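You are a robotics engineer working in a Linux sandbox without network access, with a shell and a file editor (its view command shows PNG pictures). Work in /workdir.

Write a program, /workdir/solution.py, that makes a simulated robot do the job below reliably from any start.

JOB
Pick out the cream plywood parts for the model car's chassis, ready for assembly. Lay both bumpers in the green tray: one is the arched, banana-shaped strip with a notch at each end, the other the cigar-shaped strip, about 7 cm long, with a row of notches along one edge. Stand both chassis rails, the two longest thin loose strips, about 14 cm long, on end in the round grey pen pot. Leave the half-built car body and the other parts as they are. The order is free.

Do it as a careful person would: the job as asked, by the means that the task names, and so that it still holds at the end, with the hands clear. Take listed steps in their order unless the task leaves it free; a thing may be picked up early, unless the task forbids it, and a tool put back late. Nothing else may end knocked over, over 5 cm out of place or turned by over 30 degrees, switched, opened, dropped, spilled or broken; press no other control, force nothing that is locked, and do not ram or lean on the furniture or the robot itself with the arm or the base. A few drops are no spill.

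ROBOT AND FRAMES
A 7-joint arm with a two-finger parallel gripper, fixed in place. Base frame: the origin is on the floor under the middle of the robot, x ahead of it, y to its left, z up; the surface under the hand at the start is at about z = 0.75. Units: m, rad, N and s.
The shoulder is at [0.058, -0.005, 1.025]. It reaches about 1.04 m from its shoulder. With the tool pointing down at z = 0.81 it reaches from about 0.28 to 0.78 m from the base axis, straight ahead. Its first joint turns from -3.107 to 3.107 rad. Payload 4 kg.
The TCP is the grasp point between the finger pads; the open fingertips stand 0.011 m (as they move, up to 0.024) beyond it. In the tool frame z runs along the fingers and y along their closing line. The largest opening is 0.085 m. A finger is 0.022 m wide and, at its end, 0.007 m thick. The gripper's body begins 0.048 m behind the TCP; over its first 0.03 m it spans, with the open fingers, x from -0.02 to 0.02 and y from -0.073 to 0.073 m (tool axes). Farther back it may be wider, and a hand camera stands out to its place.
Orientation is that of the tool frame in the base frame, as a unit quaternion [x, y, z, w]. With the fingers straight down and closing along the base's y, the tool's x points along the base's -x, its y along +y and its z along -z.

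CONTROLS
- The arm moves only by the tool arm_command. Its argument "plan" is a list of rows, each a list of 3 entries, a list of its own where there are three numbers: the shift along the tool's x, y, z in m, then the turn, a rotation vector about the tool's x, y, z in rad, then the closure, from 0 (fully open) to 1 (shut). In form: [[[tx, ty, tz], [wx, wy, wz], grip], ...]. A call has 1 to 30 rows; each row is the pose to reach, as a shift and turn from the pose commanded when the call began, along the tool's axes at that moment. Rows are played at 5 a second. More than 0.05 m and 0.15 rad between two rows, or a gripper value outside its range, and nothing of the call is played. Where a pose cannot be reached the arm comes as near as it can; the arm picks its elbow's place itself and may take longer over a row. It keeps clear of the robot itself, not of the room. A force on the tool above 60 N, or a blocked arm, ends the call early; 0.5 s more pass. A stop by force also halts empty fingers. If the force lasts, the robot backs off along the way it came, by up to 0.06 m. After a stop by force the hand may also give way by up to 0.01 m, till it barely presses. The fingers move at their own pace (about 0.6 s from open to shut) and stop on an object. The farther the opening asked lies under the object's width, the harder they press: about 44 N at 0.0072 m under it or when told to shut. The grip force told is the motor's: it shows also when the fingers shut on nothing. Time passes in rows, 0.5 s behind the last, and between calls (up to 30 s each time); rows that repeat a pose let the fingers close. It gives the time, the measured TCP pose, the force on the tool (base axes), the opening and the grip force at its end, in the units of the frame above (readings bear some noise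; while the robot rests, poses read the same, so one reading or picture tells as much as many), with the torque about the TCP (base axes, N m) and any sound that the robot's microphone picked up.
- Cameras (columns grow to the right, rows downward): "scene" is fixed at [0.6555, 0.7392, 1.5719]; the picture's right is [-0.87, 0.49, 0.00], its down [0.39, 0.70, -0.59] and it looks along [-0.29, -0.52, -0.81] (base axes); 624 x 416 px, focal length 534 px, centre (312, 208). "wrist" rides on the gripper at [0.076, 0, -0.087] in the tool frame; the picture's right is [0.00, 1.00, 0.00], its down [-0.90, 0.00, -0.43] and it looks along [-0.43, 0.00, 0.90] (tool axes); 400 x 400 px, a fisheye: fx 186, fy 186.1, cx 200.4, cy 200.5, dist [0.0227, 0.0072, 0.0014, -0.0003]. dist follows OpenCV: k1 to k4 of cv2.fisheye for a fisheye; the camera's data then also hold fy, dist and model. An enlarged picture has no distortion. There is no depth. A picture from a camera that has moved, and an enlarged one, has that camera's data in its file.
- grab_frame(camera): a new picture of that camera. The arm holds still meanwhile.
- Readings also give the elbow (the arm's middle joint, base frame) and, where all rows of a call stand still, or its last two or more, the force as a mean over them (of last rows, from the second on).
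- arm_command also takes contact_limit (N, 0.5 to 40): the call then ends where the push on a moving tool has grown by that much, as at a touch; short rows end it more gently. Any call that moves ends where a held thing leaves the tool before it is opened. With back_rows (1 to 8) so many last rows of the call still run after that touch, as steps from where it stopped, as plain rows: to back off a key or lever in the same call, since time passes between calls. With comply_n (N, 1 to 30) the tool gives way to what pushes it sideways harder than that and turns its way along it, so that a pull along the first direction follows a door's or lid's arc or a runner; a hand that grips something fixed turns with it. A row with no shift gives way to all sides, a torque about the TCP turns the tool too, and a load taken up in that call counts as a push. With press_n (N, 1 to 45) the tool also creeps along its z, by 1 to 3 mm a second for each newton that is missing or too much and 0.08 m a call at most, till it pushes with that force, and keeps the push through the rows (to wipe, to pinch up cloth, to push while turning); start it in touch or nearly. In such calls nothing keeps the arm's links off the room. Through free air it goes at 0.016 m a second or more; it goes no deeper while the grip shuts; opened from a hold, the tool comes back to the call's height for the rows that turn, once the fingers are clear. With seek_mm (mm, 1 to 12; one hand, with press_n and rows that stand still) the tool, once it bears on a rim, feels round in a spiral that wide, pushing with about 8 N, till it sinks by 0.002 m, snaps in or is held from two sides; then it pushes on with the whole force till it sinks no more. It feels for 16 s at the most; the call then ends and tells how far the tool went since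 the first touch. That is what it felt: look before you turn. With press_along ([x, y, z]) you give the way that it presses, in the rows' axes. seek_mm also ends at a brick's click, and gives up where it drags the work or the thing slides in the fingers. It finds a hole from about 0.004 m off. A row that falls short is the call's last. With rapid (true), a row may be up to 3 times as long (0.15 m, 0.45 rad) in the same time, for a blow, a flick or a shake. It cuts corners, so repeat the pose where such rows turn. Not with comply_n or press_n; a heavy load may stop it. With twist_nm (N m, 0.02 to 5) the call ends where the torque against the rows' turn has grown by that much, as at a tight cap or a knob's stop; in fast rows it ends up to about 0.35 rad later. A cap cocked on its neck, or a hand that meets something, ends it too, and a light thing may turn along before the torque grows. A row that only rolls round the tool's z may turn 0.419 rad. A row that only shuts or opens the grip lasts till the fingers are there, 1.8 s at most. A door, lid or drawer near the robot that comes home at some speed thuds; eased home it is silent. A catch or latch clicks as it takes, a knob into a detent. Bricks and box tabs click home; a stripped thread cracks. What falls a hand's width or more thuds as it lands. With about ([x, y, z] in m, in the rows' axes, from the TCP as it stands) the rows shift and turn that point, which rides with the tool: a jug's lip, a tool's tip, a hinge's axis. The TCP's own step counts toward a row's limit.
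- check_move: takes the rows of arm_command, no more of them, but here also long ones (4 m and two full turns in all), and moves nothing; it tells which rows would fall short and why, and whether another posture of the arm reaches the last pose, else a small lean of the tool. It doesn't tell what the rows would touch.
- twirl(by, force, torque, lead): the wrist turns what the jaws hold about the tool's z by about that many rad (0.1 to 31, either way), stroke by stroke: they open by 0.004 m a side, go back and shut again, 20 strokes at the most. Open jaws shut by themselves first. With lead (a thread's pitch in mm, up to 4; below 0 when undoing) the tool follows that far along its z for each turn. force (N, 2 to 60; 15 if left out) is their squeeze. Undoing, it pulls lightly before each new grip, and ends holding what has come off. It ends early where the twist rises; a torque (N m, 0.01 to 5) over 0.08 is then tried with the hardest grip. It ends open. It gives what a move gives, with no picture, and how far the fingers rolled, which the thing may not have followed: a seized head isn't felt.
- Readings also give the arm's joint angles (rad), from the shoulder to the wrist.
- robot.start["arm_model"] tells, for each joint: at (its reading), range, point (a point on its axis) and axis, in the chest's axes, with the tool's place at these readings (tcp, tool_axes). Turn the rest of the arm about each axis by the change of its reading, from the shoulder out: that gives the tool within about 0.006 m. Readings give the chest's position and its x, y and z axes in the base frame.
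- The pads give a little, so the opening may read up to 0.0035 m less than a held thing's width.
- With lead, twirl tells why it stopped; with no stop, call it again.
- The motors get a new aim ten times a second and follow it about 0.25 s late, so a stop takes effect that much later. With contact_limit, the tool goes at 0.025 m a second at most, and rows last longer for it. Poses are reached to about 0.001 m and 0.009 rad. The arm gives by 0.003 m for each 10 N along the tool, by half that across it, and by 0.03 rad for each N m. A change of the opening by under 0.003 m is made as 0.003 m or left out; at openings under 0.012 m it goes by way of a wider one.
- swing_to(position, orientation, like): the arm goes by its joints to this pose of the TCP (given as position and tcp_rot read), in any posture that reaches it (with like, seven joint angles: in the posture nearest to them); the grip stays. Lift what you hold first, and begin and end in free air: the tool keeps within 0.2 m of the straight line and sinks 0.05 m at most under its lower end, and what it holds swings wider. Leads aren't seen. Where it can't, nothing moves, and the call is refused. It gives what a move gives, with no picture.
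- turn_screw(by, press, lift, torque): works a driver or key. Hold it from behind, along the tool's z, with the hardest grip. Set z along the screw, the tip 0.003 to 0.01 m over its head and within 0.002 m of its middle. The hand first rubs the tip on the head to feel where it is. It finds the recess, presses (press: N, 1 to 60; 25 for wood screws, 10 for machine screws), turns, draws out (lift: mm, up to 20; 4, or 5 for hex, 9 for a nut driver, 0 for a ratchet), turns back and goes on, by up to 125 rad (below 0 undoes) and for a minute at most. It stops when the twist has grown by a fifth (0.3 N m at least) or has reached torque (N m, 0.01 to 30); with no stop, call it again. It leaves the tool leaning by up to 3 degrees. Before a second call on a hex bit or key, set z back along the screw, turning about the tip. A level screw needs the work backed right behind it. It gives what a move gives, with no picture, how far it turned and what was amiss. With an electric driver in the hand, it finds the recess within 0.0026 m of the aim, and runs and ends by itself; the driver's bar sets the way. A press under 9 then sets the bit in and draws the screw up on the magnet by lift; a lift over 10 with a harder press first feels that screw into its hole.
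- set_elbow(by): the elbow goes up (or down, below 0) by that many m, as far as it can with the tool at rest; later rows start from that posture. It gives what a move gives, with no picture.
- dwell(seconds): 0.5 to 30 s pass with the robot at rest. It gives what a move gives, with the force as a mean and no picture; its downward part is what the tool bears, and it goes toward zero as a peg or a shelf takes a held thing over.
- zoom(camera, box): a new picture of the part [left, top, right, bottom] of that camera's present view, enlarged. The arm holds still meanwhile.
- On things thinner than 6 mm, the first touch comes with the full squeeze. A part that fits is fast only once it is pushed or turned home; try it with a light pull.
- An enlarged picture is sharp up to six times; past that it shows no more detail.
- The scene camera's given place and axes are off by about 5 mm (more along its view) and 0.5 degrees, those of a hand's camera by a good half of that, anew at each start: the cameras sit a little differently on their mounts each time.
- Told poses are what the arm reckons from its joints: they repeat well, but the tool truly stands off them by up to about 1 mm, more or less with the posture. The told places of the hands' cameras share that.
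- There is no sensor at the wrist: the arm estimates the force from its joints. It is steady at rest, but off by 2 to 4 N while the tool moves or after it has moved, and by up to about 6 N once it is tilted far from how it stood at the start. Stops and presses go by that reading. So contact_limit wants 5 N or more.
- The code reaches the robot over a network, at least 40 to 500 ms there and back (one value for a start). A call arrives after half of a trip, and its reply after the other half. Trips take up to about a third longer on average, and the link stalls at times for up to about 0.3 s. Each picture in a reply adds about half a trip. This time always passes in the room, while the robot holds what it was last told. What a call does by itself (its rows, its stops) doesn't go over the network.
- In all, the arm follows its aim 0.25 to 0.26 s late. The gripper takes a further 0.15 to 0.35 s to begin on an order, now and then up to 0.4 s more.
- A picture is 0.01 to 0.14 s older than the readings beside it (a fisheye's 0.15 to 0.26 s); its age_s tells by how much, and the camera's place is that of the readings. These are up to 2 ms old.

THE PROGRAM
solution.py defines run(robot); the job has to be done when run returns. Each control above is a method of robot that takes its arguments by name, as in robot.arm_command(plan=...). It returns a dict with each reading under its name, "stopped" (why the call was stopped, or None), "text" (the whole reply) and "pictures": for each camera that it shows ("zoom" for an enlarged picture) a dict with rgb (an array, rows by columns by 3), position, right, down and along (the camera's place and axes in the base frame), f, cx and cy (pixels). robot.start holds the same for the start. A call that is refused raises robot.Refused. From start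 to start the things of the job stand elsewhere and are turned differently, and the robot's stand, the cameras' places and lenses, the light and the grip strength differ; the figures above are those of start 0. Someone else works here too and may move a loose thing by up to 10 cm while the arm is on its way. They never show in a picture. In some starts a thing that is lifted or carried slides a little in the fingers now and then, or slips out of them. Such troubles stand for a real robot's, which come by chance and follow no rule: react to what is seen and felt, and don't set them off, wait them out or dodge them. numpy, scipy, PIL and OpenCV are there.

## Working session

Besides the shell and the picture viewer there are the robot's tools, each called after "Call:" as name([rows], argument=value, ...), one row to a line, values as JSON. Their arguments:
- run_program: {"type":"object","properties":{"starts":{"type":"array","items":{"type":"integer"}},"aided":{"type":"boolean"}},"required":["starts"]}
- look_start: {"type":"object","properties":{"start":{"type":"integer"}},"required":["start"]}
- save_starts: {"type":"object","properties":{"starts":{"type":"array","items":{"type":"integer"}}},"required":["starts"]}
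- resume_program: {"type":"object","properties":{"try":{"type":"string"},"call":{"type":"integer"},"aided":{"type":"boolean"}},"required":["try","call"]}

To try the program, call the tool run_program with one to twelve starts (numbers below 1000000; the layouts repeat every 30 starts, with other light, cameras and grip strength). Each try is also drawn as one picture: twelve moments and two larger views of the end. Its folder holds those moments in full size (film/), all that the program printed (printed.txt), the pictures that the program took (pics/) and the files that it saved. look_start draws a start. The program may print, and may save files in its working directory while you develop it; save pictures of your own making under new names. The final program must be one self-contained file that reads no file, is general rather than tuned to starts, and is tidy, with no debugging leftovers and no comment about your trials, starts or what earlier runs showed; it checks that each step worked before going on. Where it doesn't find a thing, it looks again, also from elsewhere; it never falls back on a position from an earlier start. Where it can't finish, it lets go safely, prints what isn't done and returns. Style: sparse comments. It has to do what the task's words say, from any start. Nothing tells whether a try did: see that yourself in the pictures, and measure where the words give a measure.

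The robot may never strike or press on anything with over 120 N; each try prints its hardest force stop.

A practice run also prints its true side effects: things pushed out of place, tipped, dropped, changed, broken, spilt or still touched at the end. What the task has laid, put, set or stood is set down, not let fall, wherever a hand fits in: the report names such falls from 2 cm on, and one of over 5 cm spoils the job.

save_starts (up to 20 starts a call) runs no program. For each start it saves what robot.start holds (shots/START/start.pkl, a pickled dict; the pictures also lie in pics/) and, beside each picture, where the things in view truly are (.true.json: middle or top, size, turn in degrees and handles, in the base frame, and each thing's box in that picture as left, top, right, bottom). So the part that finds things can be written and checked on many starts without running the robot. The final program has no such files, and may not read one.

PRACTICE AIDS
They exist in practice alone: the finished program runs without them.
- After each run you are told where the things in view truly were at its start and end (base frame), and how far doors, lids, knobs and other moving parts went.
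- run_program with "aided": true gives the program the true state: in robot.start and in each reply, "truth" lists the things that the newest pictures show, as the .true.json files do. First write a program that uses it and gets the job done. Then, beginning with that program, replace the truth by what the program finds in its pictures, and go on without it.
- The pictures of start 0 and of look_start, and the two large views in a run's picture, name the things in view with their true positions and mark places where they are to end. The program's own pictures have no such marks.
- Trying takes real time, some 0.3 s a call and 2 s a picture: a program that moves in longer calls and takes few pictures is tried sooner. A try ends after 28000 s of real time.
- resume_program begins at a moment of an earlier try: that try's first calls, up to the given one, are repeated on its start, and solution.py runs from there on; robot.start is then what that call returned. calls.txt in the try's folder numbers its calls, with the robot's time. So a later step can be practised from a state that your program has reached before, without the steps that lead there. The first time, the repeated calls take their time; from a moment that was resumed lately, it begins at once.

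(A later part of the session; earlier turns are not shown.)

```bash
cd /workdir && wc -l src/*.py && cat src/a_head.py && cat dev/wrap.py && cat dev/build.sh
```

```text
  207 src/a_head.py
  326 src/b_vision.py
  238 src/c_arm.py
  606 src/d_job.py
 1377 total
"""Lay the model car's two bumpers in the green tray and stand its two rails in the pen pot."""
from dataclasses import dataclass, replace
from functools import lru_cache
from itertools import product

import cv2
import numpy as np
from scipy import ndimage
from scipy.optimize import minimize
from scipy.spatial.transform import Rotation

TABLE = 0.75
PLY = 0.003
FACE = TABLE + PLY
TRAY_HALF = np.array([0.065, 0.045])
TRAY_WALL = 0.003
TRAY_FLOOR = TABLE + 0.0015
TRAY_TOP = TABLE + 0.016
POT_RADIUS = 0.04
POT_FLOOR = TABLE + 0.003
POT_TOP = TABLE + 0.098
CLUTTER_TOP = TABLE + 0.085
REACH = 0.95
FULL_GAP = 0.085
PAD_HALF = 0.011
PAD_THICK = 0.007
UP = np.array([0.0, 0.0, 1.0])

# Outlines of the plywood parts: x, y in mm about the middle of the bounding box.
RAIL_OUTLINE = [
    68.5, -6.5, 39.2, -6.5, 39.2, 0.5, 35.8, 0.5, 35.8, -6.5, -52.9, -6.5, -52.9, 0.6, -56.3, 0.6,
    -56.3, -6.5, -66.6, -6.5, -68.5, -1.6, -67.2, 2.4, -65.2, 4.7, -62.8, 5.9, -58.4, 6.5,
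    -50.7, 6.5, -45.6, 5.9, -40.7, 4.2, -30.3, 3.5, -30.3, -1.5, -26.9, -1.5, -26.9, 3.5,
    -24.4, 3.5, -19.1, 1.6, 8.2, 1.6, 9.3, 3.5, 10.8, 3.5, 10.8, -1.5, 14.2, -1.5, 14.2, 3.5,
    21.5, 3.5, 27.5, 5.8, 31.1, 6.4, 41.7, 6.5, 47.7, 5.7, 55.8, 3.6, 68.5, 3.5, 68.5, 0.2,
    63.4, 0.2, 63.4, -3.2, 68.5, -3.2]
CIGAR_OUTLINE = [
    -35.6, -3.0, -35.5, 4.7, -26.5, 6.5, -16.9, 7.6, 2.8, 8.3, 21.2, 6.9, 34.3, 4.5, 35.6, -4.3,
    31.6, -5.3, 31.6, -1.4, 28.2, -1.4, 28.2, -5.9, 14.5, -7.8, 14.5, -3.5, 11.1, -3.5,
    11.1, -8.0, -4.6, -8.3, -11.0, -7.8, -11.0, -3.1, -14.4, -3.1, -14.4, -7.4, -27.6, -4.7,
    -27.6, 0.3, -31.0, 0.3, -31.0, -3.9]
BANANA_OUTLINE = [
    31.5, -10.5, 28.7, -10.5, 28.7, -5.2, 25.4, -5.2, 25.4, -10.5, 20.7, -10.5, 20.4, -8.8,
    19.3, -7.8, 15.5, -6.0, 8.3, -4.6, 0.2, -4.0, -8.1, -4.3, -14.6, -5.5, -19.0, -7.6,
    -20.4, -10.5, -24.2, -10.5, -24.2, -5.3, -27.6, -5.3, -27.6, -10.5, -31.5, -10.5,
    -31.1, -2.3, -30.4, 1.0, -28.0, 4.8, -25.5, 6.8, -21.9, 8.3, -14.2, 9.6, -2.9, 10.5,
    8.0, 10.5, 17.5, 9.8, 25.2, 8.1, 29.0, 5.4, 30.7, 1.1]


# ---------------------------------------------------------------- geometry

def unit(v):
    return v / np.linalg.norm(v, axis=-1, keepdims=True)


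def wrap(angle):
    return (angle + np.pi) % (2 * np.pi) - np.pi


def heading(yaw):
    return np.array([np.cos(yaw), np.sin(yaw), 0.0])


def turn(vector):
    return cv2.Rodrigues(np.asarray(vector, float))[0]


def turn_of(matrix):
    return Rotation.from_matrix(matrix).as_rotvec()


def at_height(xy, z):
    xy = np.asarray(xy, float)[..., :2]
    return np.concatenate([xy, np.full(xy.shape[:-1] + (1,), z)], -1)


def circle(count):
    a = np.arange(count) * 2 * np.pi / count
    return np.stack([np.cos(a), np.sin(a), 0 * a], 1)


def ramp(x, zero, one):
    return np.clip((x - zero) / (one - zero), 0, 1)


def polish(score, start, steps):
    """The nearest maximum of a score: (parameters, value)."""
    start, steps = np.asarray(start, float), np.asarray(steps, float)
    n = len(start)
    best = minimize(lambda v: -score(start + v * steps), np.zeros(n), method="Nelder-Mead",
                    options={"initial_simplex": np.vstack([np.zeros(n), np.eye(n)]),
                             "xatol": 0.03, "fatol": 1e-4, "maxfev": 90 * n})
    return start + best.x * steps, -best.fun


def peaks(score, count, spacing):
    """The (row, column) of the highest places of a map, some way apart."""
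    score = score.astype(np.float32)
    for _ in range(count):
        row, col = np.unravel_index(np.argmax(score), score.shape)
        yield row, col
        cv2.circle(score, (int(col), int(row)), int(spacing), -9, -1)


class Shape:
    """A flat part's outline, with probe points on both sides of it."""

    def __init__(self, name, outline):
        self.name = name
        corners = np.array(outline, np.float32).reshape(-1, 2)
        self.corners = corners.astype(float) / 1000
        self.length = np.ptp(self.corners[:, 0])
        sides = np.roll(self.corners, -1, 0) - self.corners
        counts = (np.linalg.norm(sides, axis=1) / 0.001).astype(int) + 1
        self.edge = np.vstack([a + side * (np.arange(n)[:, None] + 0.5) / n
                               for a, side, n in zip(self.corners, sides, counts)])
        outward = np.sign(cv2.contourArea(corners, oriented=True)) * unit(sides)[:, ::-1] * [1, -1]
        self.normals = np.repeat(outward, counts, 0)
        low, high = corners.min(0) - 4, corners.max(0) + 4
        grid = np.array(list(product(np.arange(low[0], high[0], 0.73),
                                     np.arange(low[1], high[1], 0.47))))
        self.depth = np.array([cv2.pointPolygonTest(corners, tuple(p), True) for p in grid]) / 1000
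        self.probes = grid / 1000


RAIL = Shape("chassis rail", RAIL_OUTLINE)
CIGAR = Shape("cigar-shaped bumper", CIGAR_OUTLINE)
BANANA = Shape("banana-shaped bumper", BANANA_OUTLINE)


@dataclass
class Part:
    """A shape in space; the columns of axes run along it, across it and off its upper face."""
    shape: Shape
    centre: np.ndarray
    axes: np.ndarray
    score: float = 0.0

    @property
    def yaw(self):
        return np.arctan2(self.axes[1, 0], self.axes[0, 0])

    def points(self, local):
        return self.centre + local @ self.axes[:, :2].T

    def outline(self):
        return self.points(self.shape.edge)

    def ends(self):
        return self.points(np.array([[-0.5, 0], [0.5, 0]]) * self.shape.length)

    def foot(self):
        return min(self.ends(), key=lambda end: end[2])

    def surroundings(self, share):
        return self.outline() + share * (self.outline() - self.centre)

    def moved(self, rotation, shift):
        return replace(self, centre=rotation @ self.centre + shift, axes=rotation @ self.axes)


def lying(shape, centre, yaw, mirror, score=0.0):
    axes = np.column_stack([heading(yaw), mirror * heading(yaw + np.pi / 2), UP])
    return Part(shape, centre, axes, score)


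@dataclass
class Tray:
    centre: np.ndarray
    yaw: float
    score: float = 0.0

    def points(self, local, z):
        return at_height(self.centre, z) + at_height(local, 0) @ turn(self.yaw * UP).T

    def room(self, points):
        """How far points lie inside the walls."""
        local = (at_height(points, 0) - at_height(self.centre, 0)) @ turn(self.yaw * UP)
        return (TRAY_HALF - TRAY_WALL - np.abs(local[..., :2])).min(-1)

    def walls(self):
        corners = TRAY_HALF * np.array([[1, 1], [-1, 1], [-1, -1], [1, -1]])
        ring = np.vstack([np.linspace(a, b, 40) for a, b in zip(corners, np.roll(corners, 1, 0))])
        inner = ring * (1 - TRAY_WALL / TRAY_HALF)
        return np.vstack([self.points(r, z) for r in (ring, inner)
                          for z in (TABLE + 0.008, TRAY_TOP)])


class Grid:
    """A raster over the table: columns along x, rows along y."""

    def __init__(self, low, high, step):
        self.low, self.step = np.asarray(low, float)[:2], step
        size = np.maximum(np.ceil((np.asarray(high)[:2] - self.low) / step).astype(int), 8)
        self.xy = self.low + step * np.stack(np.meshgrid(np.arange(size[0]), np.arange(size[1])), -1)
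        self.shape = self.xy.shape[:2]

    @classmethod
    def around(cls, centre, half, step):
        return cls(centre[:2] - half, centre[:2] + half, step)

    def fill(self, polygon):
        mask = np.zeros(self.shape, np.uint8)
        cells = np.round((polygon[:, :2] - self.low) / self.step).astype(np.int32)
        return cv2.fillPoly(mask, [cells], 1) > 0




# ---- development wrapper
import pickle as _pickle, time as _time, traceback as _tb, functools as _ft
_plain_run = run
class _Spy:
    def __init__(s, robot):
        s._r = robot; s.start = robot.start; s.Refused = robot.Refused; s.log = [('start', {}, robot.start)]
    def __getattr__(s, name):
        f = getattr(s._r, name)
        def call(**kw):
            try: r = f(**kw)
            except s.Refused as e:
                print('   REFUSED', name, e); s.log.append((name, kw, str(e))); raise
            s.log.append((name, kw, r)); n = len(s.log) - 1
            if 'position' in r:
                print(f"   #{n} {name} rows={len(kw.get('plan', []))} t={r['t']} p={r['position']} F={r['ft_force']} gap={r['finger_gap']} g={r['grasp_force']} q={np.round(r['joint angles'], 2).tolist()}", ('STOP ' + r['stopped'][:90]) if r['stopped'] else '', r.get('sound', ''))
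            elif name == 'check_move': print(f'   #{n} check', r['text'].split('truth')[0][:200].strip())
            else: print(f"   #{n} {name} {kw}")
            return r
        return call
def _fmt(v):
    if isinstance(v, Part): return f"<{v.shape.name[:6]} c={np.round(v.centre, 4).tolist()} yaw={np.degrees(v.yaw):.1f} pitch={np.degrees(np.arcsin(np.clip(v.axes[2, 0], -1, 1))):.1f} s={v.score:.3f}>"
    if isinstance(v, Shape): return v.name
    if isinstance(v, Pose): return f"<Pose {np.round(v.p, 4).tolist()} {np.degrees([v.yaw, v.tilt, v.lean]).round(1).tolist()}>"
    if isinstance(v, View): return 'view'
    if isinstance(v, (list, tuple)): return '[' + ', '.join(_fmt(x) for x in v[:4]) + ']'
    if isinstance(v, np.ndarray): return str(np.round(v, 4).tolist()) if v.size < 8 else 'arr'
    if isinstance(v, float): return '%.4f' % v
    return str(v)
def _trace(f, name):
    @_ft.wraps(f)
    def g(*a, **k):
        t = _time.process_time(); r = f(*a, **k)
        print(f" {name} -> {_fmt(r)} ({_time.process_time() - t:.1f}s)"); return r
    return g
def run(robot):
    spy = _Spy(robot); G = globals()
    for n in ('camera_offset', 'find_parts', 'find_tray', 'find_pot', 'fit_held', 'find_standing'): G[n] = _trace(G[n], n)
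    for n in ('choose_grasp', 'route', 'stand', 'lay'): setattr(Job, n, _trace(getattr(Job, n), n))
    for n in ('find', 'confirm', 'count_standing'): setattr(Bench, n, _trace(getattr(Bench, n), n))
    Arm.touch = _trace(Arm.touch, 'touch')
    try: _plain_run(spy)
    except Exception: _tb.print_exc(); print(_tb.format_exc())
    finally:
        _pickle.dump(spy.log, open('log.pkl', 'wb')); print('cpu %.0f' % _time.process_time())
#!/bin/bash
cd /workdir; cat src/a_head.py src/b_vision.py src/c_arm.py src/d_job.py > dev/sol.py
if [ "$1" = final ]; then cp dev/sol.py solution.py; else cat dev/sol.py dev/wrap.py > solution.py; fi
python3 -c "import ast;ast.parse(open('solution.py').read())"; wc -l solution.py; date
```

```bash
cd /workdir && cat src/b_vision.py
```

```text
# ---------------------------------------------------------------- vision

class View:
    """A picture, its camera, and how much each pixel looks like each material."""

    def __init__(self, picture, shift=0.0, tool=None):
        self.camera, self.tool, self.hidden = picture, tool, None
        self.eye = np.array(picture["position"], float) + shift
        self.axes = np.array([picture["right"], picture["down"], picture["along"]], float)
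        self.rgb = np.asarray(picture["rgb"], np.float32)[..., :3]
        red, green, blue = cv2.split(cv2.GaussianBlur(self.rgb, (0, 0), 0.6) + 1)
        self.blue = (red < 0.55 * blue) & (green < 0.9 * blue) & (blue > 75)
        red0, green0, blue0 = self.table_colour()
        lit = (red - red0) / np.maximum(blue0 - red0, 30)
        self.lit = lit
        self.cream = ramp(lit, 0.2, 0.7) * ramp(blue / red, 0.45, 0.6)
        self.green = ramp(green / np.maximum(red, blue), 1.05, 1.25) * ramp(green, 10, 25)
        self.neutral = ramp(red / blue, 0.4, 0.8) * ramp(red / blue, 1.5, 1.25) * (1 - self.green)
        self.grey = self.neutral * ramp(green / green0, 0.35, 0.55) * ramp(green / green0, 1.65, 1.35)
        self.bare = ((red / blue < red0 / blue0 + 0.2) & (green < 0.95 * blue)
                     & (blue > 0.45 * blue0)).astype(np.float32)

    def table_colour(self):
        """The blue top's colour near each pixel: the reference for light and colour cast."""
        height, width = self.blue.shape
        weight = self.blue.astype(np.float32)
        stack = cv2.resize(np.dstack([self.rgb * weight[..., None], weight]),
                           (width // 8, height // 8), interpolation=cv2.INTER_AREA)
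        stack = (cv2.GaussianBlur(stack, (0, 0), 2) + 0.02 * cv2.GaussianBlur(stack, (0, 0), 8)
                 + 1e-4 * np.float32([40, 120, 200, 1]))
        return cv2.split(cv2.resize(stack[..., :3] / stack[..., 3:], (width, height)) + 1)

    def pixels(self, points):
        c = self.camera
        x, y, z = np.moveaxis((points - self.eye) @ self.axes.T, -1, 0)
        if c.get("model") == "fisheye":
            r = np.hypot(x, y) + 1e-9
            t = np.arctan2(r, z)
            scale = t * np.polyval(list(c["dist"][::-1]) + [1], t * t) / r
            ahead = t < 1.1
        else:
            scale, ahead = 1 / np.maximum(z, 1e-3), z > 1e-3
        uv = np.stack([c["cx"] + c["f"] * x * scale, c["cy"] + c.get("fy", c["f"]) * y * scale], -1)
        return np.where(ahead[..., None], uv, -1e4).astype(np.float32)

    def sample(self, layer, points):
        uv = self.pixels(points) - 0.5
        if uv.ndim == 3:
            return cv2.remap(layer, uv, None, cv2.INTER_LINEAR)
        return cv2.remap(layer, uv[None], None, cv2.INTER_LINEAR)[0]

    def top(self, layer, grid, z):
        return self.sample(layer, at_height(grid.xy, z))

    def sees(self, points):
        """Whether points are in the picture and, for the wrist camera, short of the fingers."""
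        uv = self.pixels(points)
        seen = np.all((uv > 1) & (uv < np.array(self.blue.shape[::-1]) - 1), -1)
        if self.tool is not None:
            ray = (points - self.eye) @ self.tool
            seen &= ray[..., 0] > -0.56 * ray[..., 2]
        if self.hidden is not None:
            seen &= self.sample(self.hidden, points) == 0
        return seen

    def hide(self, part):
        """Count what lies behind a held part as unseen."""
        hull = cv2.convexHull(self.pixels(part.outline()).astype(np.int32))
        self.hidden = cv2.dilate(cv2.fillPoly(np.zeros(self.blue.shape, np.uint8), [hull], 1), np.ones((5, 5)))

    def grain(self, point):
        """The size of a pixel at a point."""
        return np.linalg.norm(point - self.eye) / self.camera["f"]

    def onto(self, points, z):
        """Where the rays through points meet a level plane."""
        ray = points - self.eye
        return self.eye + ray * ((z - self.eye[2]) / np.minimum(ray[..., 2:], -1e-3))


def table_outline(views):
    grid = Grid.around(np.zeros(2), 1.3, 0.005)
    blue = np.any([v.top(v.blue.astype(np.float32), grid, TABLE) > 0.5 for v in views], 0)
    labels, count = ndimage.label(ndimage.binary_opening(blue, iterations=2))
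    if not count:
        return REACH * circle(24)[:, :2]
    main = labels == np.argmax(np.bincount(labels.ravel())[1:]) + 1
    return cv2.convexHull(grid.xy[main].astype(np.float32))[:, 0].astype(float)


def contrast(view, part, band):
    """1 where the picture is cream just inside the part's outline and not just outside it."""
    depth = part.shape.depth
    near = np.abs(depth) < band
    cream = view.sample(view.cream, part.points(part.shape.probes[near]))
    inside = depth[near] > 0
    return cream[inside].mean() - cream[~inside].mean()


def likeness(view, part):
    """The correlation of the picture with the part's outline, blurred as the camera would."""
    depth = part.shape.depth
    blur = 0.0003 + 0.9 * view.grain(part.centre)
    near = np.abs(depth) < min(0.0015 + 2 * blur, 0.004)
    cream = view.sample(view.cream, part.points(part.shape.probes[near]))
    if cream.std() < 0.05:
        return 0.0
    return np.corrcoef(cream, np.tanh(depth[near] / blur))[0, 1]


def fit_lying(view, part):
    """Refine a level part's place and turn, and its height by its apparent size."""
    def posed(v):
        return replace(part, centre=view.onto(part.centre + [v[0], v[1], 0], part.centre[2] + v[3]),
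                       axes=turn(v[2] * UP) @ part.axes)

    v, grain = np.zeros(4), view.grain(part.centre)
    for band in (0.004, max(0.0015, 2 * grain)):
        v, _ = polish(lambda v: contrast(view, posed(v), band) - 150 * v[3] ** 2, v,
                      [band / 3, band / 3, 0.6 * band / part.shape.length, 0.002])
    best = posed(v)
    best.score = likeness(view, best)
    return best


def find_parts(view, shape, grid, count, allowed=None):
    """The best places of a shape lying within a grid, best first."""
    cream = view.top(view.cream, grid, FACE)
    half = int((shape.length / 2 + 0.006) / grid.step) + 1
    inside, ring = shape.depth > 0, (shape.depth < 0) & (shape.depth > -0.004)
    weight = inside / inside.sum() - ring / ring.sum()
    best, best_yaw = np.full(grid.shape, -9, np.float32), np.zeros(grid.shape)
    for yaw in np.arange(0, 2 * np.pi, 0.005 / shape.length):
        cells = np.round(shape.probes @ turn(yaw * UP)[:2, :2].T / grid.step).astype(int) + half
        kernel = np.zeros((2 * half + 1, 2 * half + 1), np.float32)
        np.add.at(kernel, tuple(np.clip(cells, 0, 2 * half).T[::-1]), weight)
        score = cv2.filter2D(cream, -1, kernel, borderType=cv2.BORDER_CONSTANT)
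        best_yaw[score > best] = yaw
        best = np.maximum(best, score)
    if allowed is not None:
        best[~allowed] = -9
    found = []
    for cell in peaks(best, count, 0.4 * shape.length / grid.step):
        if best[cell] > 0.3:
            centre = at_height(grid.xy[cell], FACE)
            fits = [fit_lying(view, lying(shape, centre, best_yaw[cell] + flip, mirror))
                    for flip, mirror in ((0, 1), (0, -1), (np.pi, 1), (np.pi, -1))]
            found.append(max(fits, key=lambda p: p.score))
    return sorted(found, key=lambda p: -p.score)


def settled(view, part):
    """The part put on the table, unless it clearly lies higher."""
    if part.centre[2] > FACE + 0.007:
        return part
    return replace(part, centre=view.onto(part.centre, FACE))


def litter(view, part):
    """Points on the flat things round a part."""
    grid = Grid.around(part.centre, part.shape.length / 2 + 0.03, 0.001)
    z = part.centre[2]
    taken = (view.top(np.maximum(view.bare, view.green), grid, z) < 0.5) & view.sees(at_height(grid.xy, z))
    own = ndimage.binary_dilation(grid.fill(part.outline()), iterations=3)
    taken = ndimage.binary_opening(taken & ~own & (view.top(view.cream, grid, z) > 0.4))
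    taken[::2, ::2] = taken[1::2, 1::2] = False
    return at_height(grid.xy[taken], z - 0.001)


def sharpness(view, part, span, pivot):
    """How well a part's outline, away from the fingers, runs along edges of a pale thing."""
    edge, step = part.shape.edge, span * part.shape.normals
    inner, outer = (view.sample(view.rgb, part.points(edge + k * step)) + 10 for k in (-1, 1))
    jump = ramp(np.abs(inner - outer).sum(1) / (inner + outer).sum(1), 0.01, 0.1)
    pale = ramp(inner[:, 0] / inner[:, 2], 0.6, 0.8) * ramp(inner[:, 1], 50, 80)
    free = np.linalg.norm(part.points(edge) - pivot, axis=1) > 0.016
    return np.mean((jump * pale)[free])


def fit_held(view, part, pivot, axis):
    """The pose of a part in the fingers: it may have slid, or swung about their axis."""
    def posed(v):
        rotation = turn(v[1] * axis) @ turn(v[3] * part.axes[:, 2])
        slid = replace(part, centre=part.points(np.array([v[0], v[2]])))
        return slid.moved(rotation, pivot - rotation @ pivot)

    def score(v, span):
        return sharpness(view, posed(v), span, pivot) - 0.05 * abs(v[1]) - abs(v[0])

    starts = product(np.arange(-0.021, 0.022, 0.003), np.arange(-0.9, 0.91, 0.075), [0], [-0.03, 0, 0.03])
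    fits = []
    for v in [np.zeros(4)] + sorted(starts, key=lambda v: -score(v, 0.0016))[:4]:
        for span in (0.0016, 0.0008):
            v, value = polish(lambda v: score(v, span), v, [span, 0.03, span / 2, 0.012])
        fits.append((value, v))
    value, v = max(fits, key=lambda fit: fit[0])
    return replace(posed(v), score=value)


def camera_offset(wide, narrow, gaps, tcp):
    """The wrist camera's offset on its mount, from its view of the pads at two openings."""
    change = np.abs(wide.rgb - narrow.rgb).sum(-1) / (wide.rgb.sum(-1) + narrow.rgb.sum(-1) + 60)
    change = ramp(cv2.GaussianBlur(change, (0, 0), 0.7), 0.04, 0.16)
    inside, outside = [], []
    for gap, side, depth in product(gaps, (1, -1), (0.0003, 0.0008, 0.0016)):
        tip, y = tip_length(gap), gap / 2
        edges = [([PAD_HALF, y + 0.001, tip], [PAD_HALF, y + 0.005, tip], [0.7, 0, 0.7], 10),
                 ([0.008, y, tip], [-0.008, y, tip], [0, -1, 0], 8),
                 ([-PAD_HALF, y, tip - 0.004], [-PAD_HALF, y, tip - 0.012], [0, -1, 0], 4)]
        for a, b, out, count in edges:
            line, step = np.linspace(a, b, count), depth * np.array(out)
            inside.append((line - step) * [1, side, 1])
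            outside.append((line + step) * [1, side, 1])
    inside, outside = np.vstack(inside), np.vstack(outside)

    def score(offset):
        a, b = (wide.sample(change, tcp + (points - offset) @ wide.tool.T) for points in (inside, outside))
        return a.mean() - b.mean()

    steps = np.arange(-0.009, 0.0091, 0.0015)
    return polish(score, max(product(steps, repeat=3), key=lambda v: score(np.array(v))), [0.0007] * 3)


def find_tray(view, grid, allowed):
    green = (view.top(view.green, grid, TRAY_TOP - 0.008) > 0.5) & allowed
    labels, count = ndimage.label(ndimage.binary_closing(green, iterations=2))
    sizes = np.bincount(labels.ravel())[1:] * grid.step ** 2
    if not count or sizes.max() < 0.003:
        return None
    (x, y), (a, b), angle = cv2.minAreaRect(grid.xy[labels == np.argmax(sizes) + 1].astype(np.float32))
    patch = Grid.around(np.array([x, y]), 0.13, 0.001)
    # Bare table speaks against the tray; whatever lies in it or hides it says nothing.
    green = view.top(view.green, patch, TRAY_TOP) > 0.5
    bare = (view.top(view.bare, patch, TRAY_TOP) > 0.5) & ~green
    corners = TRAY_HALF * np.array([[1, 1], [-1, 1], [-1, -1], [1, -1]])

    def silhouette(v, grown=0.0):
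        tray, ring = Tray(v[:2], v[2]), corners + grown * np.sign(corners)
        points = np.vstack([tray.points(ring, TRAY_TOP), view.onto(tray.points(ring, TABLE), TRAY_TOP)])
        return patch.fill(cv2.convexHull(points[:, :2].astype(np.float32))[:, 0])

    def score(v):
        return sum(green[mask].sum() - bare[mask].sum()
                   for mask in (silhouette(v, grown) for grown in (-0.002, 0, 0.002))) / 3e4

    yaw = np.radians(angle) + (np.pi / 2 if b > a else 0)
    v, _ = max((polish(score, [x, y, yaw + k * np.pi / 2], [0.006, 0.006, 0.08]) for k in (0, 1)),
               key=lambda result: result[1])
    core = silhouette(v, -0.004)
    fringe = silhouette(v, 0.012) & ~silhouette(v, 0.004)
    if bare[core].mean() > 0.04 or green[fringe].mean() > 0.08 or green[core].mean() < 0.35:
        return None
    return Tray(v[:2], v[2], green[core].mean())


def pot_likeness(view, xy):
    """Evidence for the pot at xy: a grey floor with an edge, and a rim that stands out."""
    ring = circle(48)

    def across(points):
        """Outward directions, square to the line of sight."""
        normal = unit(np.cross(np.cross(UP, ring), points - view.eye))
        return normal * np.sign((normal * ring).sum(1, keepdims=True))

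    def mean(values, points):
        seen = view.sees(points)
        return values[seen].sum() / max(seen.sum(), 0.7 * len(seen))

    base = at_height(xy, POT_FLOOR)
    disc = np.vstack([base + r * ring for r in (0.012, 0.024, 0.033)])
    floor = mean(view.sample(view.grey, disc), disc)
    foot = base + (POT_RADIUS - 0.001) * ring
    rim = at_height(xy, POT_TOP - 0.003) + (POT_RADIUS - 0.001) * ring
    edge = ridge = 0.0
    for span in (0.004, 0.008):
        step = span * across(foot)
        edge += mean(view.sample(view.grey, foot - step) - view.sample(view.grey, foot + step), foot) / 2
        step = (span + 0.002) * across(rim)
        inner, middle, outer = (view.sample(view.rgb, rim + k * step) for k in (-1, 0, 1))
        jump = np.minimum(np.abs(middle - inner).sum(1), np.abs(middle - outer).sum(1))
        ridge += mean(ramp(jump / (middle.sum(1) + 30), 0.02, 0.2) * view.sample(view.neutral, rim), rim) / 2
    return floor * (edge + 2 * ridge)


def find_pot(view, grid, allowed):
    """The likeliest place of the pot, and its score."""
    r = np.hypot(*np.mgrid[-0.055:0.0551:grid.step, -0.055:0.0551:grid.step])
    disc, ring = r < 0.037, (r > 0.043) & (r < 0.055)
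    kernel = (disc / disc.sum() - 0.7 * ring / ring.sum()).astype(np.float32)
    grey = view.top(view.grey, grid, POT_FLOOR) * view.sees(at_height(grid.xy, POT_FLOOR))
    score = cv2.filter2D(grey.astype(np.float32), -1, kernel, borderType=cv2.BORDER_CONSTANT)
    score[~allowed] = -9
    shifts = 0.004 * np.array(list(product(range(-3, 4), repeat=2)))
    fits = []
    for cell in peaks(score, 3, 0.03 / grid.step):
        if score[cell] > 0.15:
            start = max(grid.xy[cell] + shifts, key=lambda xy: pot_likeness(view, xy))
            fits.append(polish(lambda xy: pot_likeness(view, xy), start, [0.002, 0.002]))
    return max(fits, key=lambda fit: fit[1], default=(np.zeros(2), 0.0))


def find_standing(view, pot):
    """Rails that lean in the pot, seen from above, each as its (foot, top)."""
    feet = Grid.around(pot, 0.036, 0.004).xy.reshape(-1, 2)
    feet = at_height(feet[np.linalg.norm(feet - pot[:2], axis=1) < 0.036], POT_FLOOR)
    rests = at_height(pot, POT_TOP) + (POT_RADIUS - 0.005) * circle(72)
    feet, rests = np.repeat(feet, len(rests), 0), np.tile(rests, (len(feet), 1))
    ways = unit(rests - feet)
    lines = feet[:, None] + ways[:, None] * np.linspace(0.02, RAIL.length - 0.006, 20)[:, None]
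    side = 0.011 * unit(np.cross(ways, rests - view.eye))[:, None]
    light = cv2.GaussianBlur(view.lit, (0, 0), 0.0015 / view.grain(rests[0]))
    middle, left, right = (view.sample(light, lines + k * side) for k in (0, -1, 1))
    ridge = (ramp(middle - left, 0.03, 0.25) + ramp(middle - right, 0.03, 0.25)) / 2 * ramp(middle, 0.5, 0.75)
    found = []
    for _ in range(2):
        best = np.argmax(ridge.mean(1))
        if ridge[best].mean() < 0.5:
            break
        found.append((feet[best], feet[best] + RAIL.length * ways[best]))
        taken = np.zeros(light.shape, np.float32)
        ends = view.pixels(np.array(found[-1])).astype(int)
        cv2.line(taken, tuple(ends[0]), tuple(ends[1]), 1, int(0.02 / view.grain(rests[0])) + 1)
        ridge = ridge * (1 - view.sample(taken, lines))
    return found
```

```bash
cd /workdir && cat src/c_arm.py
```

```text
# ---------------------------------------------------------------- arm

class Mishap(Exception):
    """A step did not go as planned."""


@dataclass
class Pose:
    """A TCP pose: tool x heads along yaw (not wrapped), tilt swings the fingers that way."""
    p: np.ndarray
    yaw: float
    tilt: float = 0.0
    lean: float = 0.0

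    @property
    def R(self):
        return turn(self.yaw * UP) @ turn([self.lean, 0, 0]) @ turn([0, -self.tilt, 0]) * [1, -1, -1]

    def shifted(self, by):
        return replace(self, p=self.p + by)

    def unwound(self, roll=0.0):
        """The same pose, with the yaw that leaves the last joint nearest to a given roll."""
        ahead = np.arctan2(self.p[1], self.p[0]) + roll
        return replace(self, yaw=ahead + wrap(self.yaw - ahead))

    def carry(self, part):
        """A part given in the tool frame, in the base frame."""
        return part.moved(self.R, self.p)

    def take(self, part):
        return part.moved(self.R.T, -self.R.T @ self.p)


def between(poses, step, swing):
    """Poses along straight legs, at most step and swing apart; the first is left out."""
    path = []
    for a, b in zip(poses, poses[1:]):
        u, v = (np.r_[pose.p, pose.yaw, pose.tilt, pose.lean] for pose in (a, b))
        count = max(np.linalg.norm(v[:3] - u[:3]) / step, np.linalg.norm(v[3:] - u[3:]) / swing, 1)
        path += [Pose(w[:3], *w[3:]) for w in np.linspace(u, v, int(np.ceil(count)) + 1)[1:]]
    return path


def tip_length(gap):
    """How far the fingertips stand beyond the TCP; they swing on links as they close."""
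    return np.sqrt(0.0575 ** 2 - (gap / 2 - 0.0055) ** 2) - 0.033


def tip_corners(gap):
    y = gap / 2 + PAD_THICK
    return np.array(list(product((-PAD_HALF, PAD_HALF), (-y, y), [tip_length(gap)])))


def box_distance(points, low, high):
    out = np.maximum(low - points, points - high)
    return np.linalg.norm(np.maximum(out, 0), axis=-1) + np.minimum(out.max(-1), 0)


def clearance(pose, gap, obstacles, load=None):
    """The distance, up to 0.03 m, from the hand and what it holds to a cloud of points."""
    tip, y = tip_length(gap), gap / 2
    boxes = np.array([
        [[-PAD_HALF, y, tip - 0.038], [PAD_HALF, y + PAD_THICK, tip]],
        [[-PAD_HALF, y, tip - 0.045], [PAD_HALF, y + 0.013, tip - 0.007]],
        [[-0.015, 0, tip - 0.055], [0.015, y + 0.026, tip - 0.036]],
        [[-0.019, 0, -0.047], [0.019, y + 0.041, -0.028]],
        [[-0.020, 0, -0.100], [0.020, min(y + 0.055, 0.075), -0.047]],
        [[-0.055, 0, -0.122], [0.098, 0.018, -0.081]],
        [[-0.038, 0, -0.330], [0.038, 0.038, -0.098]],
        [[0.030, 0, -0.175], [0.078, 0.047, -0.133]]])
    local = (obstacles - pose.p) @ pose.R
    local = local[(np.abs(local[:, 1]) < 0.105) & (np.abs(local[:, 0] - 0.03) < 0.15)]
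    folded = np.column_stack([local[:, 0], np.abs(local[:, 1]), local[:, 2]])
    least = box_distance(folded[folded[:, 2] < tip + 0.03, None], boxes[:, 0], boxes[:, 1]).min(initial=0.03)
    if load is not None:
        half = load.shape.corners.max(0)
        inside = box_distance((local - load.centre) @ load.axes, np.r_[-half, -PLY], np.r_[half, 0])
        least = min(least, inside.min(initial=0.03))
    return least


class Kinematics:
    def __init__(self, start):
        model = start["arm_model"]
        chest, origin = np.array(start["chest axes"]).T, np.array(start["chest position"])
        self.zero = np.array(model["at"])
        self.low, self.high = np.array(model["range"]).T
        self.points = np.array(model["point"]) @ chest.T + origin
        self.axes = unit(np.array(model["axis"]) @ chest.T)
        self.tcp = chest @ model["tcp"] + origin
        self.tool = Rotation.from_matrix(chest @ np.array(model["tool_axes"]).T).as_matrix()

    def forward(self, q):
        R, t, points, axes = np.eye(3), np.zeros(3), [], []
        for point, axis, angle in zip(self.points, self.axes, q - self.zero):
            points.append(R @ point + t)
            axes.append(R @ axis)
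            R = R @ turn(axis * angle)
            t = points[-1] - R @ point
        return R @ self.tcp + t, R @ self.tool, np.array(points), np.array(axes)

    def solve(self, pose, q):
        """Joint angles near q that reach a pose, or None."""
        goal = pose.R
        for _ in range(30):
            p, R, points, axes = self.forward(q)
            error = np.r_[pose.p - p, 0.3 * cv2.Rodrigues(goal @ R.T)[0].ravel()]
            if np.linalg.norm(error) < 5e-4:
                return q
            J = np.vstack([np.cross(axes, p - points).T, 0.3 * axes.T])
            change = J.T @ np.linalg.solve(J @ J.T + 1e-4 * np.eye(6), error)
            q = np.clip(q + change * min(1, 0.4 / np.abs(change).max()), self.low + 0.03, self.high - 0.03)
        return None

    def in_reach(self, pose):
        shoulder, elbow, wrist = self.points[[1, 3, 5]]
        span = np.linalg.norm(pose.p - pose.R[:, 2] * np.linalg.norm(self.tcp - wrist) - shoulder)
        return 0.24 < span < np.linalg.norm(elbow - shoulder) + np.linalg.norm(wrist - elbow) - 0.003

    def drawn_in(self, pose):
        """The pose, moved towards the base as far as it takes to reach it."""
        poses = (pose.shifted(-by * unit(at_height(pose.p, 0))) for by in np.arange(0, 0.3, 0.01))
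        return next(filter(self.in_reach, poses), pose)

    def upright(self, pose):
        """The elbow-up posture at a pose whose tool points about down."""
        ahead = np.arctan2(pose.p[1], pose.p[0] - self.points[0, 0])
        return self.solve(pose, np.array([ahead, 0.5, 0, 1.6, 0, 1.0, pose.yaw - ahead]))

    def strain(self, q):
        """A cost for joints near their ends, a stretched wrist or an elbow swung out."""
        room = np.minimum(q - self.low, self.high - q)
        return (ramp(room, 0.3, 0.03) ** 2).sum() + ramp(q[5], 0.45, 0.05) ** 2 + 0.5 * q[2] ** 2

    def trace(self, q, poses):
        """Follow legs between poses: the last posture (None if out of reach) and the worst strain."""
        worst = 0.0
        for pose in between(poses, 0.08, 0.3):
            q = self.solve(pose, q)
            if q is None:
                return None, np.inf
            worst = max(worst, self.strain(q))
        return q, worst


class Arm:
    def __init__(self, robot):
        self.robot, self.kinematics = robot, Kinematics(robot.start)
        self.closure, self.load = 0.0, None
        self.read(robot.start)
        self.pose = self.measured

    def read(self, reply):
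        self.q = np.array(reply["joint angles"])
        self.gap, self.squeeze = reply["finger_gap"], reply["grasp_force"]
        yaw, lean, tilt = Rotation.from_matrix(
            Rotation.from_quat(reply["tcp_rot"]).as_matrix() * [1, -1, -1]).as_euler("ZXY")
        self.measured = Pose(np.array(reply["position"]), yaw, -tilt, lean).unwound(self.q[6])

    def rows(self, path):
        R = self.pose.R
        return [[((pose.p - self.pose.p) @ R).tolist(), turn_of(R.T @ pose.R).tolist(), self.closure]
                for pose in path]

    def can_follow(self, poses):
        path = between([self.pose] + poses, 0.3, 0.7)[:30]
        try:
            return not self.robot.check_move(plan=self.rows(path)).get("would fall short")
        except self.robot.Refused:
            return True

    def play(self, path, **limits):
        """Returns why the rows were stopped, if they were."""
        reply = self.robot.arm_command(plan=self.rows(path), **limits)
        self.read(reply)
        self.pose = self.measured if reply["stopped"] else path[-1]
        if self.load is not None and (self.gap < 0.005 or "left the tool" in (reply["stopped"] or "")):
            self.load = None
            raise Mishap("the part slipped out of the fingers")
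        return reply["stopped"]

    def go(self, *poses, step=0.035, **limits):
        path = between([self.pose, *poses], step, 0.1)
        for k in range(0, len(path), 24):
            stopped = self.play(path[k:k + 24], **limits)
            if stopped:
                raise Mishap(stopped)
        off, askew = self.measured.p - self.pose.p, turn_of(self.measured.R.T @ self.pose.R)
        if np.linalg.norm(off) > 0.005 or np.linalg.norm(askew) > 0.04:
            self.pose = self.measured
            raise Mishap("the arm fell short")

    def rise(self, height):
        """Go straight up as far as the arm reaches, then up and inwards."""
        if self.pose.p[2] < height - 0.001:
            top = replace(self.pose, p=at_height(self.pose.p, height))
            straight = list(filter(self.kinematics.in_reach, between([self.pose, top], 0.01, 1)))
            self.go(*straight[-1:], self.kinematics.drawn_in(top))

    def touch(self, goal, early, late):
        """Feel straight down to a pose, slowly from early above it to late under it.

        Returns how far above the pose the touch came, or None.
        """
        for height, step, limit in ((early, 0.005, 10), (-late, 0.001, 5)):
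            path = between([self.pose, goal.shifted(height * UP)], step, 0.1)
            for k in range(0, len(path), 30):
                if self.play(path[k:k + 30], contact_limit=limit):
                    self.pose = replace(goal, p=at_height(goal.p, self.measured.p[2]))
                    return self.measured.p[2] - goal.p[2]
        return None

    def grip(self, gap):
        self.closure = float(np.clip(1 - gap / FULL_GAP, 0, 1))
        self.play([self.pose])

    def release(self, gap):
        self.load = None
        self.grip(gap)
        if self.gap < gap - 0.003:
            self.grip(gap)

    def swing(self, pose):
        """Go by the joints to the upright posture at a pose; False if that can't be done."""
        q = self.kinematics.upright(pose)
        if q is None:
            return False
        try:
            reply = self.robot.swing_to(position=pose.p.tolist(), like=q.tolist(),
                                        orientation=Rotation.from_matrix(pose.R).as_quat().tolist())
        except self.robot.Refused:
            return False
        self.read(reply)
        self.pose = self.measured if reply["stopped"] else pose.unwound(self.q[6])
        return not reply["stopped"]
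```

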